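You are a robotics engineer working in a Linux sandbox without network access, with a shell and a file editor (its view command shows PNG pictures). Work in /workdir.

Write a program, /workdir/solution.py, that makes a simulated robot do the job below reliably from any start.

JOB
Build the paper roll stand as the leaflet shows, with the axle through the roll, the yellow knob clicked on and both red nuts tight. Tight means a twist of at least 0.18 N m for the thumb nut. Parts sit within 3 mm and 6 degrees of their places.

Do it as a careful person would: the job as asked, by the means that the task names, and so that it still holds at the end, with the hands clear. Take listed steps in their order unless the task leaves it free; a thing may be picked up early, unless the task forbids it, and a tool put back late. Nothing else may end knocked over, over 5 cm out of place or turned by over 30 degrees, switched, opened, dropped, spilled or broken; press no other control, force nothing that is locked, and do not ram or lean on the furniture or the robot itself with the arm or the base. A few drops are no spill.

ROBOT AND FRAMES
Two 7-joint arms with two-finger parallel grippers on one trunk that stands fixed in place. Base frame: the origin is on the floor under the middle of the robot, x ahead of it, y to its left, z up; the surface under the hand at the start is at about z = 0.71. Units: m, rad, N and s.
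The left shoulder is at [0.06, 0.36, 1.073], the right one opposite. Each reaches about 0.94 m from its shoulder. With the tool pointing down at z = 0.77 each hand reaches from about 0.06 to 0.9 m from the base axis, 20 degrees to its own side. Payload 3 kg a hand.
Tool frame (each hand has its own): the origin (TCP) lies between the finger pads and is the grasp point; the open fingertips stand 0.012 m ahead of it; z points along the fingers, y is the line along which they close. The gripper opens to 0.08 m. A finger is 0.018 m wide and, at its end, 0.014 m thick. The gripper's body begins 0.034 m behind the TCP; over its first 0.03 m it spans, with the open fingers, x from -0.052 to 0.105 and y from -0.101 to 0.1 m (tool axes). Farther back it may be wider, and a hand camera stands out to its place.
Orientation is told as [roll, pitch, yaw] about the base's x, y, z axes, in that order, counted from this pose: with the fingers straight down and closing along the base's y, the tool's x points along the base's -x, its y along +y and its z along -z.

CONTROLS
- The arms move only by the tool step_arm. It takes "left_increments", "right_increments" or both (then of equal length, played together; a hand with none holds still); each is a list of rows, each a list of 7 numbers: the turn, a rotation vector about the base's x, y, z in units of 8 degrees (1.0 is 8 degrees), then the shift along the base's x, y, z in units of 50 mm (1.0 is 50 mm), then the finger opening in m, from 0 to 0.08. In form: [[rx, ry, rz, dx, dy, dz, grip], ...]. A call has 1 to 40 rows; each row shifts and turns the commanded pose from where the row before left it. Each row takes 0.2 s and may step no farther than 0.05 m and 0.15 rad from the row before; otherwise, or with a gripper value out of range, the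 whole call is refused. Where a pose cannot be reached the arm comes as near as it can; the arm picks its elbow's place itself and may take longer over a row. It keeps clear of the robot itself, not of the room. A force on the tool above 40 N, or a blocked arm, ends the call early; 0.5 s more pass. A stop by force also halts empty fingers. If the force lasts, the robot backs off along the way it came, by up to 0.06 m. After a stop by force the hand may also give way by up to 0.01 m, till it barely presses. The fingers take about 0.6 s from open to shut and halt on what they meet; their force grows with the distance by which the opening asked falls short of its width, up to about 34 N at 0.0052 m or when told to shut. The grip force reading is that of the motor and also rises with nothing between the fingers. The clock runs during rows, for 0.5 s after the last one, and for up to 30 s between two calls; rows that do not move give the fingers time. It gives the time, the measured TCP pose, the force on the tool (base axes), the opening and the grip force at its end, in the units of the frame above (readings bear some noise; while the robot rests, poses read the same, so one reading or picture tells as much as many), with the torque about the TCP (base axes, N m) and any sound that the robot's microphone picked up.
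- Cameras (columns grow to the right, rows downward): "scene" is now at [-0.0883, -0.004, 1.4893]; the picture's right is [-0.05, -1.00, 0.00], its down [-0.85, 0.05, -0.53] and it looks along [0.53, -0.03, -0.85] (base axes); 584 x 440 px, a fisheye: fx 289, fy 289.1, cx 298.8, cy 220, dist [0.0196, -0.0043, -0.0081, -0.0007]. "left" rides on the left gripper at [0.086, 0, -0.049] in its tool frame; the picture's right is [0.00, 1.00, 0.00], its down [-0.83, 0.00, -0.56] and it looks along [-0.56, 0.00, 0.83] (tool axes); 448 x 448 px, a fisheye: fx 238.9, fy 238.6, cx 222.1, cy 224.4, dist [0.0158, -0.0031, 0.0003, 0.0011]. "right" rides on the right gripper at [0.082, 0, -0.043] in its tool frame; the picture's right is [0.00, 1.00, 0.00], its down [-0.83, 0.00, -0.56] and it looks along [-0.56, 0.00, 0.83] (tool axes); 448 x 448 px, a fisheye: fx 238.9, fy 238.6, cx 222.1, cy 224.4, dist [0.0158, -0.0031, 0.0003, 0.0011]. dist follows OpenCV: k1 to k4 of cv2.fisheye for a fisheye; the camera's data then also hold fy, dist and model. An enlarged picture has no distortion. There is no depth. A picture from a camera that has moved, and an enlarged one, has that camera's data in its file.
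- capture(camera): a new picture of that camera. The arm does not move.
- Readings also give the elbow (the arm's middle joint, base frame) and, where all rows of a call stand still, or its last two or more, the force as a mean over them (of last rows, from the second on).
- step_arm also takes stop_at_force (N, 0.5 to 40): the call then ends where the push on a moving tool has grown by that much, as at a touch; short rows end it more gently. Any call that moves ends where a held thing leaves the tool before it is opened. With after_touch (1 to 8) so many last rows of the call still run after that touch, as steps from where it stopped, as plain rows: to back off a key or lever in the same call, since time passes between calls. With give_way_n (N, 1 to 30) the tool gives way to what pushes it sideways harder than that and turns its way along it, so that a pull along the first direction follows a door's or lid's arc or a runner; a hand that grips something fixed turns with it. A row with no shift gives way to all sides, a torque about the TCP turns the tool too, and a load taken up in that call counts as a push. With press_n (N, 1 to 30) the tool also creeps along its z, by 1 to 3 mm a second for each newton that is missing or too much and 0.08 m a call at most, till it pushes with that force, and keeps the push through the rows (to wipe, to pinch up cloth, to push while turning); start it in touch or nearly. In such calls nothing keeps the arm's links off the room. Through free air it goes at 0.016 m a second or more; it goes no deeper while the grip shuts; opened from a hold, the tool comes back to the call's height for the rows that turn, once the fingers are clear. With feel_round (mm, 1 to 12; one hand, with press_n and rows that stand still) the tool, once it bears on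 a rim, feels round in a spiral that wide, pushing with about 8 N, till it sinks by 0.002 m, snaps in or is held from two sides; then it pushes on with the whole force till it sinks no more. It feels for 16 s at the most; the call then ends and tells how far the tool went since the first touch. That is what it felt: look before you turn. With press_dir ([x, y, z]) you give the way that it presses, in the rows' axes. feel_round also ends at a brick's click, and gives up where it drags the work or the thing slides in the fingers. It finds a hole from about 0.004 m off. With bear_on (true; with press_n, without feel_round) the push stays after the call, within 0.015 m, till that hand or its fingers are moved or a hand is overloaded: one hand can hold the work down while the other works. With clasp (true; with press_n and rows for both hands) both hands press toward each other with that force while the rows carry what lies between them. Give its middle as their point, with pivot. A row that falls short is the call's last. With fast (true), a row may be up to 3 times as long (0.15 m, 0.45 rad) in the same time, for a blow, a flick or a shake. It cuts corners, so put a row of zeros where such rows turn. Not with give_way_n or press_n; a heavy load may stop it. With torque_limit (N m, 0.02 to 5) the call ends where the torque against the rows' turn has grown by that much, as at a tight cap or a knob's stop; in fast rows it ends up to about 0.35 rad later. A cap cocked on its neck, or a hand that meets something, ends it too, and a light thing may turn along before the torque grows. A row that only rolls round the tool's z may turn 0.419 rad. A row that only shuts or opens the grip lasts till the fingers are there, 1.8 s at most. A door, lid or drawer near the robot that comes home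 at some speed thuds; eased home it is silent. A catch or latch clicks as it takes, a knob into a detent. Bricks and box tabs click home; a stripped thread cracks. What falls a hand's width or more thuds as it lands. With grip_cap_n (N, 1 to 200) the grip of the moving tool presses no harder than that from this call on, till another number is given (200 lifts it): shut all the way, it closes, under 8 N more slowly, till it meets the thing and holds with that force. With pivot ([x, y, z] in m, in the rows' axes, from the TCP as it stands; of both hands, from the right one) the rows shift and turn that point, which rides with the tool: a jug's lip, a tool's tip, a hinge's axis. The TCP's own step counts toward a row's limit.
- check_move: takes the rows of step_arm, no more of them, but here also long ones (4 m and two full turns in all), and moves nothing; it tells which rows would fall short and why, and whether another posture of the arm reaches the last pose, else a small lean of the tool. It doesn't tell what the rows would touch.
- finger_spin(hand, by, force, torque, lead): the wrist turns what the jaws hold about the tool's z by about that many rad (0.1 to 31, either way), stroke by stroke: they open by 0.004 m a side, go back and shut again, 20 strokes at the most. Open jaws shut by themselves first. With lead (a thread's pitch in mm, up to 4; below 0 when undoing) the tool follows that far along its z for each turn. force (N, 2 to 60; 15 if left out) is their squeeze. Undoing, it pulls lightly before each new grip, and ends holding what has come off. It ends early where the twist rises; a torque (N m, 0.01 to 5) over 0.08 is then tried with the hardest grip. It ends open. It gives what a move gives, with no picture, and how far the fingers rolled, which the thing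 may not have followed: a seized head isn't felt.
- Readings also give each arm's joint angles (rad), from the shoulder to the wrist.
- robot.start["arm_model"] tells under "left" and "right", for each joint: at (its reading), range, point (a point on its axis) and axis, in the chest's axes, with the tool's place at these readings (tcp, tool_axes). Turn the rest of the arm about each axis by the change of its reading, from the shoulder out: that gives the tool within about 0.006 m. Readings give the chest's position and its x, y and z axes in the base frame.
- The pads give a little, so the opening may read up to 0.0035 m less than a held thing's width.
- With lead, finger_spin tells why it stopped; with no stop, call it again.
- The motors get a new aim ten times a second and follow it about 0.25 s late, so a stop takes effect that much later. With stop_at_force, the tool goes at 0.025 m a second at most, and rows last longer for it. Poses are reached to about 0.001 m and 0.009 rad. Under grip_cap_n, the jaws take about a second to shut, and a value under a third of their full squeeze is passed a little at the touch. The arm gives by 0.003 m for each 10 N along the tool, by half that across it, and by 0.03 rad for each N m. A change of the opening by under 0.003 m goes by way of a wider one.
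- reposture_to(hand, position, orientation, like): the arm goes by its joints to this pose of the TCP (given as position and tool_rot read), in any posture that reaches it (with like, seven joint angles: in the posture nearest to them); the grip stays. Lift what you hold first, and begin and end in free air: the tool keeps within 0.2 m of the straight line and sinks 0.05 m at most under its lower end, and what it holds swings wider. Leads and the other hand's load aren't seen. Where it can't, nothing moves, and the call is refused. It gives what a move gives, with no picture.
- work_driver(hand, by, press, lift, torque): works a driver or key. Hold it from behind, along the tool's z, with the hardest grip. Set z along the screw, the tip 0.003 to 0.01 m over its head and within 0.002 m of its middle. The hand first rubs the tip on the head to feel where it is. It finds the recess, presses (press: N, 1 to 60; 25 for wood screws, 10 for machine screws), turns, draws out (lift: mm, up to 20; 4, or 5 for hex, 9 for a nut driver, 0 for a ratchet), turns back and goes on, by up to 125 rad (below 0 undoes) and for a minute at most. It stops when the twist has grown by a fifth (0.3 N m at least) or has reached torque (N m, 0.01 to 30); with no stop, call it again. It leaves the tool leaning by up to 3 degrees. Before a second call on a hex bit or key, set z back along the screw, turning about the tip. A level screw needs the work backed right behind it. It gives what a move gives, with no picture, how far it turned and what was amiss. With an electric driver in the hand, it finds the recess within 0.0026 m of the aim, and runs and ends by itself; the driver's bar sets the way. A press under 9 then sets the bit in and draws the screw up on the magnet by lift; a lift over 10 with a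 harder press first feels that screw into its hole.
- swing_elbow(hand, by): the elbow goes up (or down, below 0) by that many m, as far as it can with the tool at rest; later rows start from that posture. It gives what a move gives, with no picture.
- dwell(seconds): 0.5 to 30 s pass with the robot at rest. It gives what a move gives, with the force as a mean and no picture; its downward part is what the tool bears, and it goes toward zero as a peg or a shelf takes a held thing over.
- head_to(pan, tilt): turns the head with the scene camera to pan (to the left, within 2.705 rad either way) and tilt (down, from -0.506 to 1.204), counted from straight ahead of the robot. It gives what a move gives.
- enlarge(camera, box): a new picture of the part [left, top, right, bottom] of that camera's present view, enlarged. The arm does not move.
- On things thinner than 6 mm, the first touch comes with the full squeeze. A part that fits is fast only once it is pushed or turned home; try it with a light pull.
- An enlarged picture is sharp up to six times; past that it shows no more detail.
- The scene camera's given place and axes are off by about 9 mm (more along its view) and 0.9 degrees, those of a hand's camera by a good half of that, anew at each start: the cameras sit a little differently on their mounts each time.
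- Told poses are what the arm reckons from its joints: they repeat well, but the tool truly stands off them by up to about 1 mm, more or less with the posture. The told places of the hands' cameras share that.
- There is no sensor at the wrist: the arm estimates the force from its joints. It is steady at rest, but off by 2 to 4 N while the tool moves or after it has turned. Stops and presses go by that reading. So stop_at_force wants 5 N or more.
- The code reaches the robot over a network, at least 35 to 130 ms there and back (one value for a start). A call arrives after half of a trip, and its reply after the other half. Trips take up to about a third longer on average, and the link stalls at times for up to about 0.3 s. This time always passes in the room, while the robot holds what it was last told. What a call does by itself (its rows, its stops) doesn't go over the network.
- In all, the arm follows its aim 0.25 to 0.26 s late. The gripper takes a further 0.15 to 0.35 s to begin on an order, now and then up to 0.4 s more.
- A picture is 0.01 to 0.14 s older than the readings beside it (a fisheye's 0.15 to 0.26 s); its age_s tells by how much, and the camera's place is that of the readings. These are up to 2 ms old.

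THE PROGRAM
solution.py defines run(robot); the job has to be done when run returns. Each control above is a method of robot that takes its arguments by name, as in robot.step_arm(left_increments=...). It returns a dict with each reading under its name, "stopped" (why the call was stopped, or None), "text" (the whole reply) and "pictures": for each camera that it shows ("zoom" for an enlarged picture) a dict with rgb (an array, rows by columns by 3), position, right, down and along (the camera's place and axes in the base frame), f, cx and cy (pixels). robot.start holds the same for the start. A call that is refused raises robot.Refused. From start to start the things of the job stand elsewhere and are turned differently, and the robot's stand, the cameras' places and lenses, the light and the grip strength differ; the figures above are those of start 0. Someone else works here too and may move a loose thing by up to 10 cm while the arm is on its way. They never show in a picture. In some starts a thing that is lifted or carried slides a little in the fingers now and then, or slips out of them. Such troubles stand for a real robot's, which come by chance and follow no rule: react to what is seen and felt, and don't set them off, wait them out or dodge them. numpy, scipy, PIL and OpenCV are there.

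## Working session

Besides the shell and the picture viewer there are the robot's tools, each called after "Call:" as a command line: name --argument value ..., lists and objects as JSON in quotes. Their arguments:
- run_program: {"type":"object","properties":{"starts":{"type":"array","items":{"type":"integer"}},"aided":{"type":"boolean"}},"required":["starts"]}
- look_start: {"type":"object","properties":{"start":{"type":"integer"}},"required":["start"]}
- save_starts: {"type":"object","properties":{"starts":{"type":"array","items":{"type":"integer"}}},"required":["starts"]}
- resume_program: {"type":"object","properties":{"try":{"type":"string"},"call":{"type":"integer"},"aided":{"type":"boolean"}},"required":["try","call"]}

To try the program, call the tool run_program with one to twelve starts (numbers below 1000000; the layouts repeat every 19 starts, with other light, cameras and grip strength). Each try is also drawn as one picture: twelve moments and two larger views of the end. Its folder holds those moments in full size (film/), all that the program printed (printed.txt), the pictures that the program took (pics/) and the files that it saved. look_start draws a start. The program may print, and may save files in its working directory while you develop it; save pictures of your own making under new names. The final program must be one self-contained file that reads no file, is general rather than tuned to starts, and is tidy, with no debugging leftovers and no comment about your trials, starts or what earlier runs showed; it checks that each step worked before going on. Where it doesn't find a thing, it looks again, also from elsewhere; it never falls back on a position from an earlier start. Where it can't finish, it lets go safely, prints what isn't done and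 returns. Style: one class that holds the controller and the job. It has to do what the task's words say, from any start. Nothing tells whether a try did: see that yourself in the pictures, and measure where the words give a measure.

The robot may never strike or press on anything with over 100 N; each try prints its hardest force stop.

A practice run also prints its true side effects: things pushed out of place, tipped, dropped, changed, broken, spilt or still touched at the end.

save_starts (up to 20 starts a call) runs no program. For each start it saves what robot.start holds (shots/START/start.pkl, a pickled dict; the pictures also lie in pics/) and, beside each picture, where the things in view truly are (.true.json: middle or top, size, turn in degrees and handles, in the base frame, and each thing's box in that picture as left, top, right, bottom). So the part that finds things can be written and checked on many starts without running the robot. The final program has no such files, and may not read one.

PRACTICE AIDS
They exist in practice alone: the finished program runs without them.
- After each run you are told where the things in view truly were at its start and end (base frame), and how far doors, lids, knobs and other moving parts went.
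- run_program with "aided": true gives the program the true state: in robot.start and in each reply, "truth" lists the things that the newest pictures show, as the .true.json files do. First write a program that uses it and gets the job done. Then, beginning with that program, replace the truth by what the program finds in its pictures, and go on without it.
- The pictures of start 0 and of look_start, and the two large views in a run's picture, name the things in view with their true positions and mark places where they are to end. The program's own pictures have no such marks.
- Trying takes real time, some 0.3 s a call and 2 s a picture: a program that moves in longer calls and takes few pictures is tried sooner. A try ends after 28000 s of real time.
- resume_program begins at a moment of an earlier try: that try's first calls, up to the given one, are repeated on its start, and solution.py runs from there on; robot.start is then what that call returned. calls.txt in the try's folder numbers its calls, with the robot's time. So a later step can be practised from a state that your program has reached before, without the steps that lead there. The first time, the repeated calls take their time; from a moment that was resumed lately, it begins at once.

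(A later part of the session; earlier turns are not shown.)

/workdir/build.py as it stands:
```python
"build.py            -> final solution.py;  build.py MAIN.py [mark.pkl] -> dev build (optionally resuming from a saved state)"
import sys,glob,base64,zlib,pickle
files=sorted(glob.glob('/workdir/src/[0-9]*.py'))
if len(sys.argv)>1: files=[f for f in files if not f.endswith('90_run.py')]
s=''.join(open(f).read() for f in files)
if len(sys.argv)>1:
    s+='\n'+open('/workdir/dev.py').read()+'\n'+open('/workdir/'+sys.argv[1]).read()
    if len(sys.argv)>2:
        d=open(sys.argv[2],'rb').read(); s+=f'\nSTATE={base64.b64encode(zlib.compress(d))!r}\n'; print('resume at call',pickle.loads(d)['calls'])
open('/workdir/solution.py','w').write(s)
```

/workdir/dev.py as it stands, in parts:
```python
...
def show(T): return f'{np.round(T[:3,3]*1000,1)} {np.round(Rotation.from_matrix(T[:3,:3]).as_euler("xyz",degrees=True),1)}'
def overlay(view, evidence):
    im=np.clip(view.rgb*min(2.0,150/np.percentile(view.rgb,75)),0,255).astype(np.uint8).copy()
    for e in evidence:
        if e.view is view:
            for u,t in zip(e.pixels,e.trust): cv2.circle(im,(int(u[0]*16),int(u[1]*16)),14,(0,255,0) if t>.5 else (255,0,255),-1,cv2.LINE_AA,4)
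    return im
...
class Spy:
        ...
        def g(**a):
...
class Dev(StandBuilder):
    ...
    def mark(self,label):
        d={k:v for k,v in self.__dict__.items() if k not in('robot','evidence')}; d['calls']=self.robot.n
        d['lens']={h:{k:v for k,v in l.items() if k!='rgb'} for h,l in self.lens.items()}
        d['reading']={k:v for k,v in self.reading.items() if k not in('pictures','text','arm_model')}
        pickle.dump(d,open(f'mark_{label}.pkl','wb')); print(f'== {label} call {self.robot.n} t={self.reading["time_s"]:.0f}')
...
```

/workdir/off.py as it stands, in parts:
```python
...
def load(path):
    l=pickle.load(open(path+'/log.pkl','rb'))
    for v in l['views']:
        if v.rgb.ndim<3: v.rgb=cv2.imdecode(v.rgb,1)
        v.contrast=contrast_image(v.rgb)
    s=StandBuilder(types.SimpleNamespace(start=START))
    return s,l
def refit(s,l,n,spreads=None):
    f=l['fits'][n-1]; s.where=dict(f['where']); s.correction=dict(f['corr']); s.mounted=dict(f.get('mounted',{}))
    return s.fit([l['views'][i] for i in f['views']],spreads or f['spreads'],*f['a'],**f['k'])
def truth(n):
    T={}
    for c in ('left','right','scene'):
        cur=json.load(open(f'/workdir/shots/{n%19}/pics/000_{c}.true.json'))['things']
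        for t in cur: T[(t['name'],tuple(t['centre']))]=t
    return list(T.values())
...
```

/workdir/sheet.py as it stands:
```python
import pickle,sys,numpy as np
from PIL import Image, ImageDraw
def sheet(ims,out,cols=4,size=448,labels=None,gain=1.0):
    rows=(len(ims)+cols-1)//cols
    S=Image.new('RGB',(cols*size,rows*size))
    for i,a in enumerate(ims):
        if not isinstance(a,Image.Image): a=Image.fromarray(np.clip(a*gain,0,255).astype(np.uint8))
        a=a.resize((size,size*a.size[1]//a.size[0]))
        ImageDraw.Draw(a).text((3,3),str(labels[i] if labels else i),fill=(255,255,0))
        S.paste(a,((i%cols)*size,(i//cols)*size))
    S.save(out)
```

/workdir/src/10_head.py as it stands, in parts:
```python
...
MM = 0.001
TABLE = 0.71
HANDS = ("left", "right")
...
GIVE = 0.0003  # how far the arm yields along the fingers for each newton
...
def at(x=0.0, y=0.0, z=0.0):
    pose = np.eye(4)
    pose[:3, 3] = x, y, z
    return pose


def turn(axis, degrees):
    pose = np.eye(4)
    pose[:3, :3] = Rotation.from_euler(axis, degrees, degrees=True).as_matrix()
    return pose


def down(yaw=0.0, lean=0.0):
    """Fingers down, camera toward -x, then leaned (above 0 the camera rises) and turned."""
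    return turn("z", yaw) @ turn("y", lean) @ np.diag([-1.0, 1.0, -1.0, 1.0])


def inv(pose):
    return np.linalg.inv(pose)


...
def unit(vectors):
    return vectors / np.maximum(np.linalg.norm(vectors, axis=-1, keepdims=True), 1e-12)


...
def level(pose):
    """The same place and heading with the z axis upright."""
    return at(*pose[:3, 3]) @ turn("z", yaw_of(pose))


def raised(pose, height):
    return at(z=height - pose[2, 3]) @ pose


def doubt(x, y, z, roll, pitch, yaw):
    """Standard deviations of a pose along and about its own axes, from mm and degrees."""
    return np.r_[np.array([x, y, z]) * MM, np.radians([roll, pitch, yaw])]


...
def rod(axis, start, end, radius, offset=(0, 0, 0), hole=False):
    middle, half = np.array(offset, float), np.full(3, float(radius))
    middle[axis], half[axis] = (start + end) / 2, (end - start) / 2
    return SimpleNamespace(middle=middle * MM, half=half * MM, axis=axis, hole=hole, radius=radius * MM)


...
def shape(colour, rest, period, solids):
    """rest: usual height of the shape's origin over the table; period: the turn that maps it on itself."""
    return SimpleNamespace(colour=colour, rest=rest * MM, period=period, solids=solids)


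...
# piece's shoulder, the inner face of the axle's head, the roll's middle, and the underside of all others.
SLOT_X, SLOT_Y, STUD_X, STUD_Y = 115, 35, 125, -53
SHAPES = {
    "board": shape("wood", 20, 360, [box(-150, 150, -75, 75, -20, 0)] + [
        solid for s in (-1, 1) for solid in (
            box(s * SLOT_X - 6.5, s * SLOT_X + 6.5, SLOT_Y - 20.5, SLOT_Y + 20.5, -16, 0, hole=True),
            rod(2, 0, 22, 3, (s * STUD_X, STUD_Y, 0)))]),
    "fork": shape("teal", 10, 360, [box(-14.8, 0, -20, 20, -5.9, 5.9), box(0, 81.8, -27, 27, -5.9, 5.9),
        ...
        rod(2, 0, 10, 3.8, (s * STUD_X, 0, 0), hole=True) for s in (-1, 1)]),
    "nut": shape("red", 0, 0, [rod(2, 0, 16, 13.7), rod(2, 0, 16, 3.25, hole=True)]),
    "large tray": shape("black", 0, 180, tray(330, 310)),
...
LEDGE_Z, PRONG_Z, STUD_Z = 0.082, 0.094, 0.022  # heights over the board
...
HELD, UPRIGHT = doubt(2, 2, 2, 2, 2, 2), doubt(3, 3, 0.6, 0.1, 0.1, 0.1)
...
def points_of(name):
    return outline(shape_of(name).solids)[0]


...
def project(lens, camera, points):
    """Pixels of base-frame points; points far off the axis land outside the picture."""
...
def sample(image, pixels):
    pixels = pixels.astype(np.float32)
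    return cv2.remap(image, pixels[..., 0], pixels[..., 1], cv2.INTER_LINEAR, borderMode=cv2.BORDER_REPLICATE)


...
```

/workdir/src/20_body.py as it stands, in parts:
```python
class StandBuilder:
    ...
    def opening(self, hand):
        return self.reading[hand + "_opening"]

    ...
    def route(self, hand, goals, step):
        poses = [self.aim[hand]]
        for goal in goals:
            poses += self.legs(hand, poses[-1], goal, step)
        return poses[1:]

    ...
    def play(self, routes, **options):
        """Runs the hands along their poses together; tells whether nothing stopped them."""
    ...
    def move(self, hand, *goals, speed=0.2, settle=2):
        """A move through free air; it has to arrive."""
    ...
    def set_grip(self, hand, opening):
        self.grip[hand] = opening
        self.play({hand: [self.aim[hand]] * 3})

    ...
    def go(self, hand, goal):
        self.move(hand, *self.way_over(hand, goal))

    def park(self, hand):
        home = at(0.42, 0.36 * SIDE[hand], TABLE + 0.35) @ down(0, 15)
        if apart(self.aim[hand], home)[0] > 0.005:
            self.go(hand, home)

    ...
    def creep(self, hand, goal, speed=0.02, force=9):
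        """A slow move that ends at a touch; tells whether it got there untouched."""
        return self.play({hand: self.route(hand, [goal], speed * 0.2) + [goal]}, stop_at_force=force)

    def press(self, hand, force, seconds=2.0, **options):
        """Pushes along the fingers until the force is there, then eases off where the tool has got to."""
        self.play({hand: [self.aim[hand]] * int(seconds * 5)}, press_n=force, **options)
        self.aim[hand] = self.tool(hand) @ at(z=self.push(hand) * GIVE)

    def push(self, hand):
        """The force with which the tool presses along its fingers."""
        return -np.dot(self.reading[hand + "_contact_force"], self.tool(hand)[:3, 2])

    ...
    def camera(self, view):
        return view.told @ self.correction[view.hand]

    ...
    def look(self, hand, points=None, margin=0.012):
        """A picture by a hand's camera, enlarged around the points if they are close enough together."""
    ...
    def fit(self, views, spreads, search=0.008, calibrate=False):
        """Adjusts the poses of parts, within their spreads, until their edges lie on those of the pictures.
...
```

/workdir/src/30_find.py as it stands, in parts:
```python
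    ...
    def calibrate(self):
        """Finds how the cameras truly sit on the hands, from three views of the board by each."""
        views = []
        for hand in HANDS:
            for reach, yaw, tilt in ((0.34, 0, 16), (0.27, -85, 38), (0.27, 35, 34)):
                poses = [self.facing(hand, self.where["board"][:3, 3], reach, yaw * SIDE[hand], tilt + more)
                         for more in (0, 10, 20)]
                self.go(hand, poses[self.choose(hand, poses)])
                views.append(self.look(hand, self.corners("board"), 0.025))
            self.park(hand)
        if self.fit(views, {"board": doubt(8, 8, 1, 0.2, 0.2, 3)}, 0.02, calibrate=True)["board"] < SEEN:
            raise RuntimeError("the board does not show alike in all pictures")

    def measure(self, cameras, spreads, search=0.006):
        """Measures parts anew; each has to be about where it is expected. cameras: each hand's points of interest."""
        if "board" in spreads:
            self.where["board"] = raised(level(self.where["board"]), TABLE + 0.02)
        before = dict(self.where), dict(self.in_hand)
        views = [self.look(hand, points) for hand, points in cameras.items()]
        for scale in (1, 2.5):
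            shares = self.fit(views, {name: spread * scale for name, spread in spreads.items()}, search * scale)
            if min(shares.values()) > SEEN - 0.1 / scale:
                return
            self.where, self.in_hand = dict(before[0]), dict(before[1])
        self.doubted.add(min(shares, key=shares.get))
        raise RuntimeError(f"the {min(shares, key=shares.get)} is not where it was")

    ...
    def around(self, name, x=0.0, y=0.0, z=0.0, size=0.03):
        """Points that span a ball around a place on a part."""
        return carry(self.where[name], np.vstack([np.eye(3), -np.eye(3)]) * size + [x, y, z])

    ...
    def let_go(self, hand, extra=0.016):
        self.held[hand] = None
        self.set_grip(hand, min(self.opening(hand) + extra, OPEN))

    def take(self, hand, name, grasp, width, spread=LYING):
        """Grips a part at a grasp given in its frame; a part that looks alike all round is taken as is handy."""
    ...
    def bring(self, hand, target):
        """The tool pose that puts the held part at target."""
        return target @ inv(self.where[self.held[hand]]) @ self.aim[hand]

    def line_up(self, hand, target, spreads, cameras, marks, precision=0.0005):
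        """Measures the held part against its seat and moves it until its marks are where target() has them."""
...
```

View /workdir/tmp/a.png

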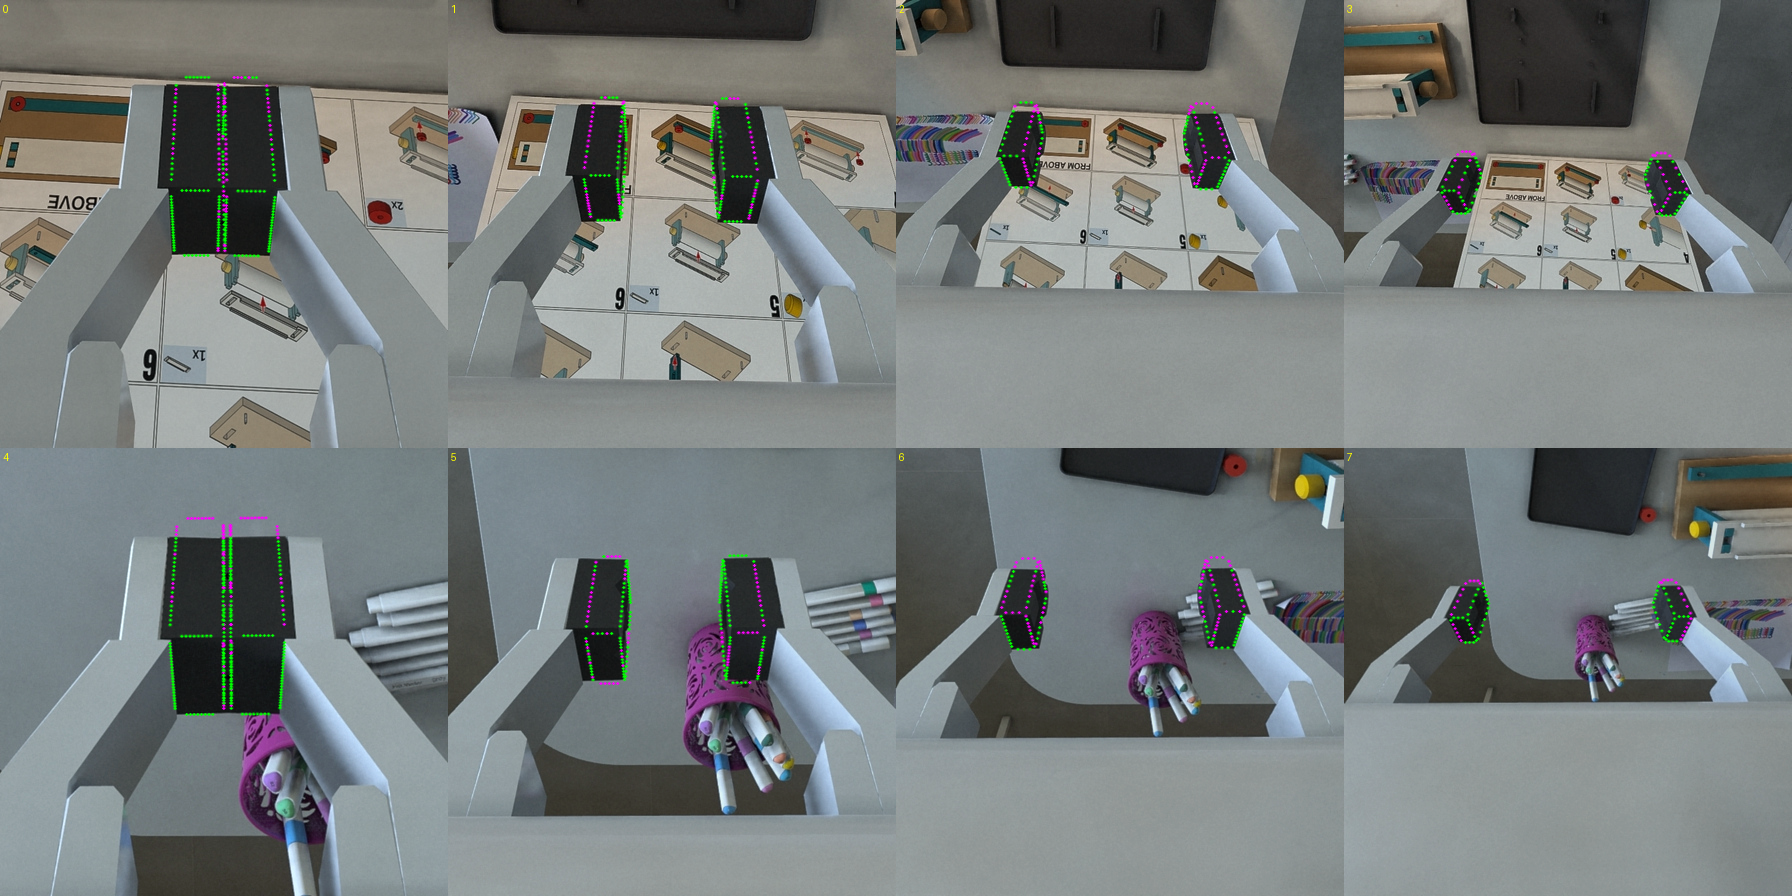

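```bash
cd /workdir && cat > o7.py <<'EOF'
exec(open('off.py').read())
from scipy.optimize import least_squares, minimize
s,l=load('runs/018_start0')
s.correction=dict(l['corr']); s.mount=l['mount']
V=l['views'][:8]; O=[0,10,25,40]*2
def cam(v): 
    tool=[t for _,t,h in v.hands if h==v.hand][0]; return inv(tool)@s.camera(v)
def hit(v,u,x):
    c=cam(v); d=c[:3,:3]@[(u[0]-v.lens['cx'])/v.lens['f'],(u[1]-v.lens['cy'])/v.lens['f'],1]
    return (c[:3,3]+d*(x/1000-c[0,3])/d[0])*1000
for u in [(165,85),(279,86),(158,189),(288,191),(169,189),(278,191)]: print(hit(V[0],u,9))
for u in [(171,253),(270,254)]: print(hit(V[0],u,-9))
def wires(p,o):
    x,yf,yr,zf,zr,yb,zb=p; out=[]
    t=np.linspace(.15,.85,14)[:,None]
    for sg in(-1,1):
        for a,b in (((x,o+yf,zf),(x,o+yr,zr)),((x,o+2,zf),(x,o+yf,zf)),((-x,o+2,zb),(-x,o+yb,zb)),((x,o+2,zr),(x,o+yb,zr)),((x-3,o+yb,zr),(-x,o+yb,zb))):
            out.append((np.array(a)*(1-t)+np.array(b)*t)*[1,sg,1]/1000)
    return out
def resid(q,w):
    r=[]
    for v,o in zip(V,O):
        c=at(*q[:3]/1000 if v.hand=='left' else q[3:6]/1000)@cam(v); g=v.contrast[:,:,0]
        for k,W in enumerate(wires(np.r_[8.75,q[6:]],o)):
            r.append(project(v.lens,c,W))
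    return r
q=np.r_[np.zeros(6),8,8,10,-6,7,-6]
def edges(q,reach):
    T=[]
    for i,px in enumerate(resid(q,0)):
        v=V[i//10]; t=unit(px[-1]-px[0]); n=np.array([t[1],-t[0]]); off=np.arange(-reach,reach+.1,.25)
        prof=sample(v.contrast[:,:,0],px[:,None]+off[:,None]*n).mean(0); g=np.abs(np.gradient(gaussian_filter1d(prof,3))); k=g.argmax()
        T.append((px+off[k]*n,n,min(g[k]*20,1)))
    return T
for reach in (14,10,6,4,3,3):
    T=edges(q,reach)
    f=lambda q: np.r_[[((px-t)@n).mean()*w for px,(t,n,w) in zip(resid(q,0),T)],(q[8]-12)*100*0,(q[6]-q[7])*1,q[:6]*.01]
    q=least_squares(f,q,loss='soft_l1',f_scale=.4).x; print(reach,q,np.abs(f(q)).mean())
print(f(q)[:80].reshape(8,10))
ims=[]
R=resid(q,0)
for i,v in enumerate(V):
    im=overlay(v,[])
    for px in R[i*10:i*10+10]:
        for u in px[::2]: cv2.circle(im,(int(u[0]*16),int(u[1]*16)),10,(0,255,0),-1,cv2.LINE_AA,4)
    ims.append(im)
sheet(ims,'tmp/a.png',4,448)
for h,d in zip(HANDS,(q[:3],q[3:6])): c=cam(V[0 if h=='left' else 4]); print(h,'cam frame shift',c[:3,:3].T@d,'pos',c[:3,3]*1000+d)
EOF
python3 o7.py
```

```text
[ 9.   -8.4  10.85]
[ 9.    8.45 10.81]
[ 9.   -8.4  -4.76]
[ 9.    8.22 -4.88]
[ 9.   -6.99 -4.75]
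[ 9.    6.95 -4.89]
[-9.   -7.29 -4.3 ]
[-9.    6.98 -4.31]
14 [-4.15  0.29 -0.09 -4.68 -0.47  0.07  8.    8.    7.88 -6.74  6.77 -6.37] 0.7980520006637772
10 [-4.26  0.27 -0.04 -4.68 -0.47  0.05  7.99  7.98  7.86 -6.72  6.77 -6.39] 0.696024015610002
6 [-4.24  0.28 -0.06 -4.68 -0.46  0.04  7.99  7.99  7.86 -6.7   6.78 -6.4 ] 0.6564934312695896
4 [-4.27  0.28 -0.04 -4.65 -0.47  0.04  7.98  7.98  7.87 -6.68  6.77 -6.39] 0.5748123739001841
3 [-4.11  0.27  0.01 -4.47 -0.47  0.06  8.    7.99  8.04 -6.54  6.74 -6.26] 0.3901716225862977
3 [-3.99  0.26 -0.04 -4.39 -0.46  0.04  8.    8.    8.07 -6.52  6.73 -6.26] 0.3612605418991539
[[-0.11  0.6  -0.17 -0.   -0.34  0.48  0.65  0.67  0.   -0.03]
 [ 1.26  0.82  0.56  0.11  0.49 -2.   -0.05 -0.06  0.   -0.3 ]
 [ 0.19  0.54  0.29  0.08  0.92  0.62  0.46  0.21 -0.02 -1.11]
 [-0.82  0.53  0.78  0.2  -0.34  1.6   0.22  0.22  0.3   0.13]
 [-0.05 -0.46  0.12  0.   -0.03 -0.13 -0.29  0.38 -0.    0.34]
 [ 0.51 -0.22  0.58  0.1   0.1  -1.07 -0.03 -0.06 -0.01 -0.58]
 [ 0.56  0.02  0.8   0.11  1.3  -0.39  0.23  0.18 -0.01 -1.12]
 [-0.68  0.01  0.54  0.13 -0.2   1.13  0.24  0.14  0.17  0.4 ]]
left cam frame shift [0.26 3.32 2.21] pos [ 86.94  -1.81 -49.48]
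right cam frame shift [-0.46  3.63  2.47] pos [ 90.36  -0.02 -58.05]
```

```bash
cd /workdir && cat > o8.py <<'EOF'
exec(open('off.py').read())
s,l=load('runs/018_start0')
s.correction=dict(l['corr']); s.mount=l['mount']
V=l['views'][:8]; O=[0,10,25,40]*2
def cam(v): 
    tool=[t for _,t,h in v.hands if h==v.hand][0]; return inv(tool)@s.camera(v)
ims=[]
for v,o in zip(V,O):
    row=[]
    for sg in(-1,1):
        y,z=np.meshgrid(sg*o+np.arange(-16,16,.1),np.arange(16,-16,-.1))
        px=project(v.lens,cam(v),np.c_[np.full(y.size,8.75),y.ravel(),z.ravel()]/1000).reshape(*y.shape,2)
        im=sample(v.rgb,px); g=im.astype(float).mean(2); row.append(np.clip(im*1.6,0,255).astype(np.uint8))
        out=[]
        for z0,z1 in((80,120),(150,190)):
            pr=g[z0:z1].mean(0); d=np.gradient(gaussian_filter1d(pr,2))*sg; k=160+sg*50; w=np.arange(min(k,k+sg*90),max(k,k+sg*90)); out.append(y[0,w[d[w].argmax()]]-sg*o)
        pr=g[:,160+sg*50-10:160+sg*50+10].mean(1); d=np.gradient(gaussian_filter1d(pr,2))
        print(v.hand,o,sg,np.array(out),'front',z[d[:100].argmin(),0].round(1),'rear',z[180+d[180:240].argmin(),0].round(1))
    ims.append(np.vstack([np.hstack(row),np.zeros((320,640,3),np.uint8)]))
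cv2.imwrite('tmp/a.png',np.vstack([np.hstack([i[:320] for i in ims[k:k+2]]) for k in range(0,8,2)])[:,:,::-1])
EOF
python3 o8.py
```

```text
left 0 -1 [-8.6 -8.6] front 11.2 rear -4.3
left 0 1 [8.2 8.2] front 10.9 rear -4.3
left 10 -1 [-9.8 -9.8] front 11.3 rear -4.2
left 10 1 [9.4 9.4] front 11.1 rear -7.5
left 25 -1 [-10. -10.] front 11.4 rear -4.2
left 25 1 [9.4 9.4] front 10.9 rear -6.1
left 40 -1 [-10.2 -10.3] front 11.5 rear -4.0
left 40 1 [9.5 9.6] front 10.9 rear -4.7
right 0 -1 [-8.  -8.1] front 11.6 rear -3.8
right 0 1 [9.  8.9] front 11.7 rear -3.8
right 10 -1 [-9.3 -9.4] front 11.6 rear -3.7
right 10 1 [10.2 10.2] front 11.6 rear -3.7
right 25 -1 [-9.6 -9.7] front 11.7 rear -3.7
right 25 1 [10.4 10.4] front 11.6 rear -7.8
right 40 -1 [ -9.9 -10. ] front 11.8 rear -3.6
right 40 1 [10.6 10.7] front 11.4 rear -6.8
```

View /workdir/tmp/a.png

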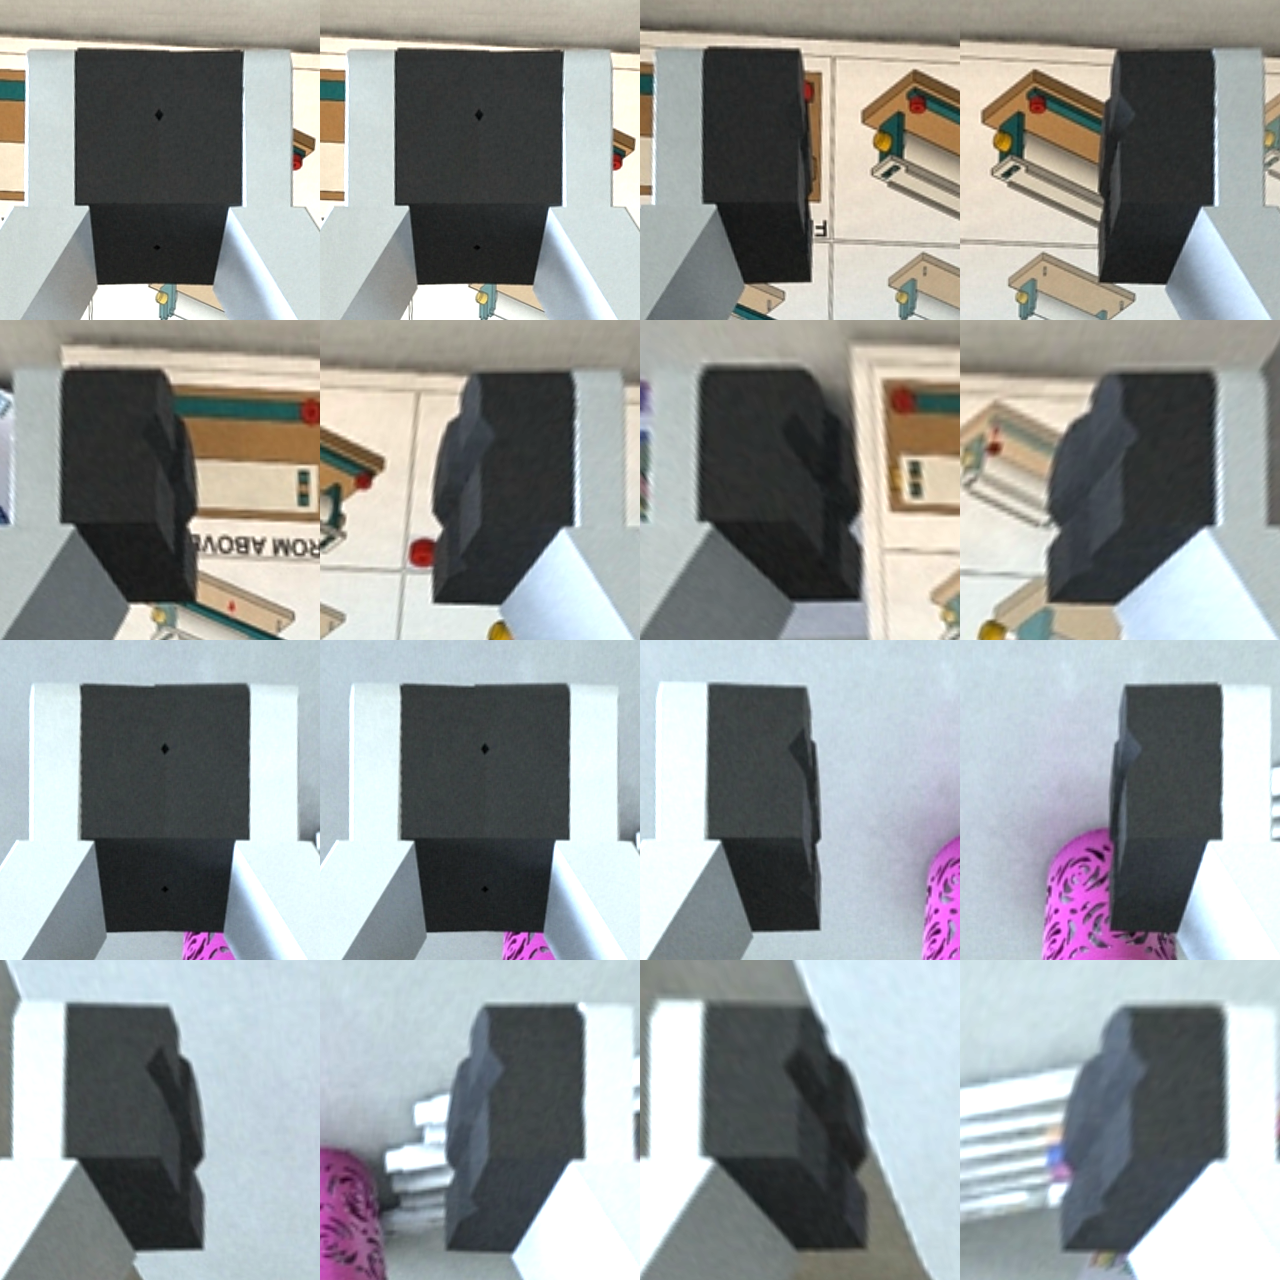

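```bash
cd /workdir && cat > o9.py <<'EOF'
exec(open('off.py').read())
s,l=load('runs/018_start0'); s2,l2=load('runs/017_start0')
s.correction=dict(l['corr']); s.mount=l['mount']
V=l['views'][8:11]+l2['views'][:2]
def make(r,z0,z1,hub,hole): return [rod(2,0,z0,hub),rod(2,z0,z1,r),rod(2,0,z1,hole,hole=True)]
def score(p,name,make,V,pose,spread):
    SHAPES[name].solids=make(**p); points_of.cache_clear(); s.where={name:pose}; s.mounted={}
    q=s.fit(V,{name:spread},0.005)
    return sum((e.strength*np.exp(-.5*(e.places/np.maximum(1,.00025*e.scale)[:,None])**2)).max(1)@e.length/e.length.sum() for e in s.evidence)
def tune2(p,*a):
    best=score(p,*a)
    for st in(.8,.4,.2,.1):
        for k in p:
            for sg in (1,-1):
                moved=False
                while (sc:=score(q:={**p,k:round(p[k]+sg*st,2)},*a))>best: best,p,moved=sc,q,True
                if moved: break
        print(round(best,3),p)
    score(p,*a); print(show(s.where[a[0]])); return p
tune2(dict(r=13.7,z0=4,z1=16,hub=10,hole=3.25),'nut',make,V,at(.340,-.158,.71),doubt(3,3,2,.1,.1,.1))
ims=[overlay(v,s.evidence) for v in V]
B=pickle.load(open('runs/016_start0/mark_bar.pkl','rb'))['where']
s.where={'board':B['board'],'bar':B['board']@at(0,-.053)}; s.mounted={}
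W=l['views'][11:13]
print(s.fit(W,{'board':doubt(2,2,2,.1,.1,.3),'bar':doubt(2,2,2,.1,.1,.3)},0.004),show(s.where['board']),show(inv(s.where['board'])@s.where['bar']))
ims+=[overlay(v,s.evidence) for v in W]
sheet(ims,'tmp/a.png',4,448)
EOF
python3 o9.py
```

```text
3.098 {'r': 13.7, 'z0': 4, 'z1': 16, 'hub': 7.6, 'hole': 3.25}
3.099 {'r': 13.7, 'z0': 4, 'z1': 16.4, 'hub': 7.6, 'hole': 3.25}
3.123 {'r': 13.7, 'z0': 4.2, 'z1': 16.4, 'hub': 7.4, 'hole': 3.25}
3.124 {'r': 13.7, 'z0': 4.3, 'z1': 16.4, 'hub': 7.4, 'hole': 3.25}
[ 340.3 -156.8  708.7] [ 0.1 -0.  -0. ]
{'board': np.float64(0.8306701962665088), 'bar': np.float64(0.8473414473616978)} [455.   -9.9 728.6] [ -0.   -0.  -87.4] [  0.3 -51.9   0.2] [-0.   0.1 -0. ]
```

View /workdir/tmp/a.png

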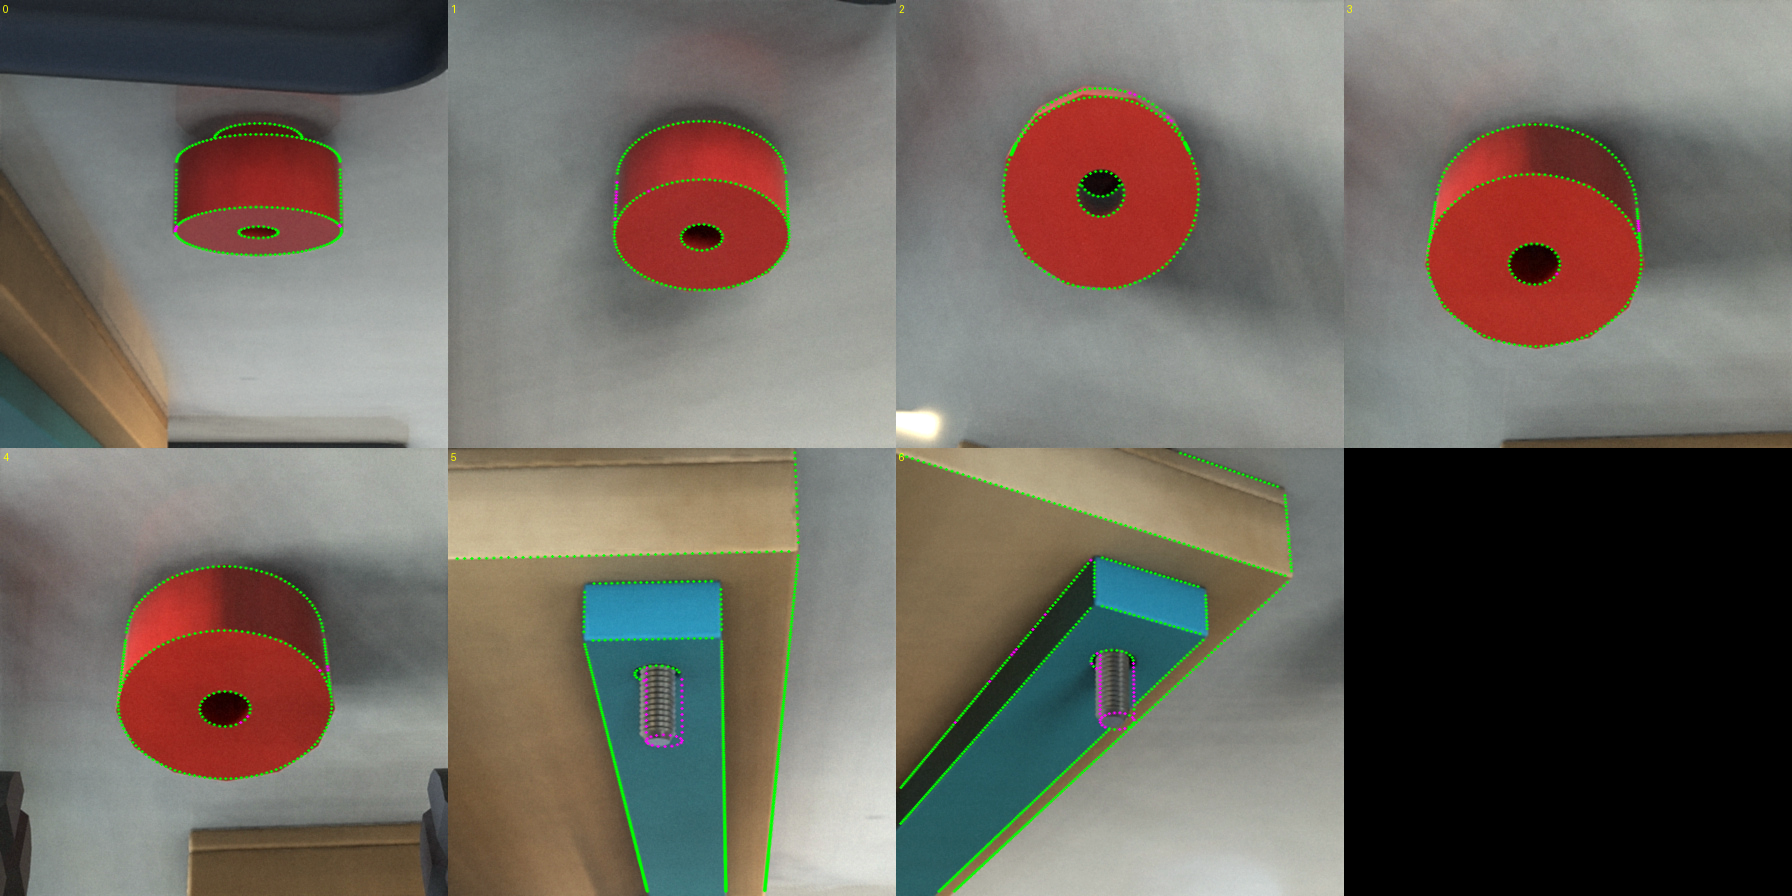

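```bash
cd /workdir && python3 - <<'EOF'
exec(open('off.py').read())
for n in (0,3,9): print([(t['name'][:12],t['centre'][2],t['size'][2]) for t in truth(n) if 'marker' not in t['name']][:12])
for r in ('006_start3','006_start9','006_start11','006_start13','006_start16','008_start0'):
    try:
        s,l=load('runs/'+r); ns=[i+1 for i,f in enumerate(l['fits']) if f['k'].get('calibrate')]
        for z in (1,4):
            refit(s,l,ns[0],{'board':doubt(8,8,z,.2,.2,3)}); print(r,z,show(s.where['board']),[show(s.correction[h]) for h in HANDS])
    except Exception as e: print(r,e)
EOF
```

```text
[('roll stand b', 0.731, 0.042), ('forked side ', 0.72, 0.109), ('forked side ', 0.72, 0.109), ('wooden axle', 0.729, 0.281), ('drawing pape', 0.742, 0.21), ('pen ledge', 0.729, 0.016), ('paper clamp ', 0.726, 0.01), ('thumb nut', 0.718, 0.016), ('thumb nut', 0.718, 0.016), ('axle knob', 0.72, 0.021), ('small black ', 0.715, 0.011)]
[('roll stand b', 0.731, 0.042), ('forked side ', 0.72, 0.109), ('forked side ', 0.72, 0.109), ('wooden axle', 0.729, 0.281), ('drawing pape', 0.742, 0.21), ('pen ledge', 0.725, 0.016), ('paper clamp ', 0.726, 0.01), ('thumb nut', 0.722, 0.016), ('thumb nut', 0.718, 0.016), ('axle knob', 0.72, 0.021), ('large black ', 0.719, 0.019), ('roll stand l', 0.843, 0.265)]
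[('roll stand b', 0.731, 0.042), ('forked side ', 0.72, 0.109), ('forked side ', 0.72, 0.109), ('wooden axle', 0.729, 0.281), ('drawing pape', 0.742, 0.21), ('pen ledge', 0.729, 0.016), ('paper clamp ', 0.726, 0.01), ('thumb nut', 0.718, 0.016), ('thumb nut', 0.718, 0.016), ('axle knob', 0.72, 0.021), ('roll stand l', 0.843, 0.265), ('large black ', 0.719, 0.019)]
006_start3 list index out of range
006_start9 list index out of range
006_start11 list index out of range
006_start13 list index out of range
006_start16 list index out of range
008_start0 1 [475.8 -11.  728.5] [ 0.  -0.1 -6.8] ['[-1.6 -4.1 -3.9] [-0.2 -0.5 -0.2]', '[  0.   -2.6 -19.3] [0.2 0.2 0.1]']
008_start0 4 [475.8 -11.  729.1] [ 0.  -0.1 -6.8] ['[-1.6 -3.8 -4.3] [-0.2 -0.5 -0.2]', '[  0.   -2.3 -19.8] [0.2 0.2 0.1]']
```

```bash
cd /workdir && python3 - <<'EOF'
p='/workdir/src/10_head.py'; s=open(p).read()
s=s.replace('115, 35, 125, -53','115, 35, 125, -52')
s=s.replace('[rod(2, 0, 16, 13.7), rod(2, 0, 16, 3.25, hole=True)]','[rod(2, 0, 4, 7.5), rod(2, 4, 16, 13.7), rod(2, 0, 16, 3.25, hole=True)]')
open(p,'w').write(s)
EOF
cat > o10.py <<'EOF'
exec(open('off.py').read())
s,l=load('runs/008_start0'); n=[i+1 for i,f in enumerate(l['fits']) if f['k'].get('calibrate')][0]
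_,l8=load('runs/018_start0'); _,l7=load('runs/017_start0')
B=pickle.load(open('runs/016_start0/mark_bar.pkl','rb'))['where']
print(show(l['fits'][n-1]['where']['board']))
for z,sz in((.73,.02),(.729,.02),(.728,.02),(.73,5)):
    l['fits'][n-1]['where']['board'][2,3]=z
    q=refit(s,l,n,{'board':doubt(8,8,sz,.2,.2,3)}); print(z,q,show(s.where['board']),[show(s.correction[h]) for h in HANDS])
    print('   ',[(l8['mount'][h]@s.correction[h])[:3,3]*1000 for h in HANDS])
    s.mounted={}; s.where={'nut':at(.340,-.158,.71)}; s.fit(l8['views'][8:11]+l7['views'][:2],{'nut':doubt(3,3,3,.1,.1,.1)},.005); print('   nut multi',show(s.where['nut']))
    for v in l7['views'][:2]:
        s.where={'nut':at(.340,-.158,.71)}; s.fit([v],{'nut':doubt(3,3,3,.1,.1,.1)},.005); print('   nut single',show(s.where['nut']))
    s.where={'board':B['board'],'bar':B['board']@at(0,-.052)}
    s.fit(l8['views'][11:13],{'board':doubt(2,2,2,.1,.1,.3),'bar':doubt(2,2,2,.1,.1,.3)},0.004); print('   board',show(s.where['board']))
EOF
python3 o10.py
```

```text
[478.3  -6.5 728.2] [ 0.3  0.3 -7.1]
0.73 {'board': np.float64(0.8932625736932396)} [475.9 -11.1 730. ] [ 0.1 -0.1 -6.9] ['[-1.2 -2.9 -5.1] [-0.2 -0.6 -0.2]', '[  0.5  -1.8 -20.5] [0.2 0.2 0.2]']
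    [array([ 91.69,  -1.97, -50.69]), array([ 95.33,   0.84, -58.95])]
   nut multi [ 340.  -158.6  710.1] [ 0.1 -0.1 -0. ]
   nut single [ 339.5 -157.6  710.5] [-0.  -0.1  0. ]
   nut single [ 339.5 -157.6  710.4] [-0.  -0.1  0. ]
   board [455.1 -10.9 729.5] [ -0.    0.  -87.5]
0.729 {'board': np.float64(0.8932566572298053)} [475.8 -11.1 729. ] [ 0.1 -0.1 -6.9] ['[-1.2 -3.5 -4.3] [-0.2 -0.6 -0.1]', '[  0.5  -2.4 -19.6] [0.2 0.2 0.2]']
    [array([ 91.72,  -1.96, -49.66]), array([ 95.36,   0.8 , -57.92])]
   nut multi [ 340.1 -158.2  709.4] [ 0.1 -0.1 -0. ]
   nut single [ 339.5 -157.6  709.5] [-0.  -0.1  0. ]
   nut single [ 339.5 -157.7  709.4] [-0.  -0.1  0. ]
   board [455.1 -10.4 728.7] [ -0.    0.  -87.5]
0.728 {'board': np.float64(0.8932951499934987)} [475.7 -11.1 728. ] [ 0.1 -0.1 -6.9] ['[-1.2 -4.1 -3.4] [-0.2 -0.6 -0.1]', '[  0.4  -3.  -18.8] [0.2 0.2 0.2]']
    [array([ 91.74,  -1.96, -48.62]), array([ 95.38,   0.77, -56.89])]
   nut multi [ 340.1 -157.8  708.7] [ 0.1 -0.1 -0. ]
   nut single [ 339.5 -157.6  708.5] [-0.  -0.1  0. ]
   nut single [ 339.5 -157.7  708.4] [-0.  -0.1  0. ]
   board [455.1  -9.8 728. ] [ -0.    0.  -87.5]
0.73 {'board': np.float64(0.8932563474626465)} [475.8 -11.1 729.3] [ 0.1 -0.1 -6.9] ['[-1.2 -3.3 -4.6] [-0.2 -0.6 -0.2]', '[  0.5  -2.2 -19.9] [0.2 0.2 0.2]']
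    [array([ 91.7 ,  -1.97, -50.02]), array([ 95.36,   0.81, -58.26])]
   nut multi [ 340.1 -158.3  709.7] [ 0.1 -0.1 -0. ]
   nut single [ 339.5 -157.6  709.8] [-0.  -0.1  0. ]
   nut single [ 339.5 -157.7  709.8] [-0.  -0.1  0. ]
   board [455.1 -10.6 729. ] [ -0.    0.  -87.5]
```

```bash
cd /workdir && python3 - <<'EOF'
p='/workdir/src/30_find.py'; s=open(p).read()
s=s.replace('''        if self.fit(views, {"board": doubt(8, 8, 1, 0.2, 0.2, 3)}, 0.02''','''        self.where["board"] = raised(level(self.where["board"]), TABLE + 0.02)
        if self.fit(views, {"board": doubt(8, 8, 0.03, 0.05, 0.05, 3)}, 0.02''')
open(p,'w').write(s)
EOF
cat > t.py <<'EOF'
def main(s):
    s.correction={'left':at(-.0012,-.0029,-.0051)@turn('xyz',[-.2,-.6,-.2]),'right':at(.0005,-.0018,-.0205)@turn('xyz',[.2,.2,.2])}
    for n in('nut1','nut2'): s.where[n]=at(*s.where[n][:2,3],TABLE)
    s.park('right')
    name='nut1'; h='right'
    s.take(h,name,at(z=0.016)@down(),0.0275,UPRIGHT)
    def target(z=STUD_Z+0.012,yaw=55): return s.where['board']@at(STUD_X*MM,STUD_Y*MM,z)@turn('z',90+yaw)
    s.go(h,s.bring(h,target()))
    s.line_up(h,target,{name:doubt(1,.5,.3,.1,.5,.1),'board':doubt(1.5,1.5,.1,.05,.05,.5)},{h:s.around('board',.125,-.053,.02,.045)},[[0,0,0]],.0003)
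    s.mark('nut0')
    s.creep(h,at(z=-0.009)@s.aim[h])
    s.press(h,5,1.6)
    print(show(inv(s.where['board'])@s.where[name])); s.look(h,s.around(name))
    s.mark('nut1')
    for i in range(4):
        s.play({h:s.route(h,[s.aim[h]@turn('z',72)],0.03)+[s.aim[h]@turn('z',72)]*2},press_n=4)
        s.aim[h]=s.tool(h)@at(z=s.push(h)*GIVE)
        print(i,show(inv(s.where['board'])@s.tool(h)))
        s.let_go(h,.005); s.look(h,s.around(name)); s.move(h,s.aim[h]@turn('z',-72)); s.set_grip(h,0)
        if s.opening(h)<.025: break
    s.mark('nut2')
EOF
python3 build.py t.py runs/016_start0/mark_bar.pkl
```

```text
resume at call 285
```

Call:
resume_program --try "016_start0" --call 285

```text
start 0: the program ran to its end; ended at 497 s after 40 calls; force stops 0; side effects: roll nut0 is still touched; picture: runs/019_start0/film.png
truly, at the start (base frame, m): roll stand board middle [0.476, -0.011, 0.731], turned -7.0 degrees; forked side piece middle [0.452, -0.285, 0.72], turned -62.0 degrees; forked side piece middle [0.441, -0.374, 0.72], turned -62.0 degrees; wooden axle middle [0.359, 0.353, 0.729], turned 179.0 degrees; drawing paper roll middle [0.427, 0.353, 0.742], turned 179.0 degrees; pen ledge middle [0.556, 0.392, 0.729], turned 95.0 degrees; paper clamp bar middle [0.309, 0.355, 0.726], turned -91.0 degrees; thumb nut middle [0.34, -0.158, 0.718], turned 0.0 degrees; thumb nut middle [0.489, -0.214, 0.718], turned -143.0 degrees; axle knob middle [0.421, -0.204, 0.72], turned 9.0 degrees; pine green marker cap middle [0.737, -0.291, 0.826], turned -74.0 degrees; small black parts tray middle [0.408, -0.324, 0.715], turned -99.0 degrees; emerald green marker cap middle [0.683, -0.147, 0.716], turned -77.0 degrees; salmon marker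 cap middle [0.749, -0.28, 0.829], turned -101.0 degrees; rose pink marker cap middle [0.697, -0.139, 0.716], turned -79.0 degrees; yellow marker cap middle [0.762, -0.272, 0.825], turned -96.0 degrees
truly, at the end (base frame, m): roll stand board middle [0.455, -0.011, 0.731], turned -87.0 degrees; forked side piece middle [0.496, -0.124, 0.769], turned 92.0 degrees; forked side piece middle [0.486, 0.106, 0.769], turned 92.0 degrees; wooden axle middle [0.49, -0.005, 0.775], turned 3.0 degrees; drawing paper roll middle [0.49, -0.01, 0.771], turned -178.0 degrees; pen ledge middle [0.491, -0.009, 0.82], turned -88.0 degrees; paper clamp bar middle [0.403, -0.014, 0.735], turned -87.0 degrees; thumb nut middle [0.409, -0.138, 0.753], turned 143.0 degrees; thumb nut middle [0.489, -0.214, 0.718], turned -143.0 degrees; axle knob middle [0.496, -0.142, 0.775], turned -178.0 degrees; small black parts tray middle [0.409, -0.324, 0.715], turned -99.0 degrees; emerald green marker cap middle [0.683, -0.147, 0.716], turned -77.0 degrees; rose pink marker cap middle [0.697, -0.139, 0.716], turned -79.0 degrees; emerald green marker middle [0.695, -0.201, 0.716], turned -79.0 degrees; peach marker cap middle [0.714, -0.158, 0.716], turned -77.0 degrees; rose pink marker middle [0.708, -0.193, 0.716], turned -77.0 degrees
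 fit 1 #290 v[0] nut1 0.85 [-0.1 -4.2  0.3] [ 0. -0.  0.]
 fit 2 #293 v[1] nut1 0.86 [0.3 0.1 0.3] [-0. -0.  0.]
 #295 t=444 step_arm {'stop_at_force': 9} r [ 339.3 -157.6  726.7] F[1.4 0.1 0.4] T[-0.03  0.12 -0.01] o45.7 
 fit 3 #298 v[2] nut1 0.85 [-0.3  0.9  0.7] [0.  0.1 0. ] | board 0.80 [-1.4  1.1  0. ] [ 0.   0.  -0.3]
   miss [[ 1.36  1.44 -0.68]]
 fit 4 #300 v[3] nut1 0.85 [-0.3 -0.1 -0.1] [0.  0.2 0. ] | board 0.80 [ 0.3 -0.1  0. ] [0. 0. 0.]
   miss [[ 0.32  0.28 -0.11]]
== nut0 call 300 t=451
 #301 t=452 step_arm {'stop_at_force': 9} r [ 409.1 -138.7  769.9] F[ 1.2  0.7 -0.4] T[0.06 0.15 0.09] o27.0 
 #302 t=454 step_arm {'press_n': 5} r [ 408.9 -139.3  767.1] F[ 0.5 -2.2 -0.2] T[0.13 0.12 0.06] o27.0 
[125.9 -52.7  21.6] [  0.2   0.6 145.6]
== nut1 call 303 t=454
 #304 t=458 step_arm {'press_n': 4} r [ 408.7 -138.3  762.2] F[-3.9 -1.5  2.5] T[0.28 0.06 0.06] o27.0 
0 [124.8 -51.8  32.2] [-179.7    0.  -106.7]
 #310 t=469 step_arm {'press_n': 4} r [ 408.6 -138.3  761.1] F[-2.4 -0.9  6.5] T[ 0.37 -0.06 -0.03] o25.5 
1 [124.8 -51.9  31.1] [-180.     0.2 -106.7]
 #315 t=480 step_arm {'press_n': 4} r [ 408.6 -138.4  759.6] F[-0.5 -1.   4.3] T[0.16 0.33 0.2 ] o27.0 
2 [124.9 -51.9  29.6] [-179.5    0.1 -106.6]
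 #321 t=491 step_arm {'press_n': 4} r [ 409.3 -138.3  757.2] F[-1.8 -3.3  3.6] T[0.43 0.03 0.14] o25.5 
3 [124.8 -51.2  27.2] [-179.6    0.2 -107. ]
== nut2 call 325 t=497
```

```bash
cd /workdir && cat > ps.py <<'EOF'
"ps.py RUN fits(a,b) views(a,b) -> tmp/a.png"
exec(open('off.py').read())
r='runs/'+sys.argv[1]; ims=[]; lab=[]
for n in filter(None,sys.argv[2].split(',')):
    im=cv2.imread(f'{r}/fit{int(n):03d}.jpg')[:,:,::-1]
    for i in range(im.shape[1]//448): ims.append(im[:,i*448:i*448+448]); lab.append('f'+n)
if len(sys.argv)>3:
    s,l=load(r)
    for n in sys.argv[3].split(','):
        if int(n)<len(l['views']): ims.append(overlay(l['views'][int(n)],[])); lab.append('v'+n)
sheet(ims,'tmp/a.png',min(4,len(ims)),448 if len(ims)<5 else 360,lab)
EOF
python3 ps.py 019_start0 2,3,4 5,6,7,8,9
```

```text
(no output)
```

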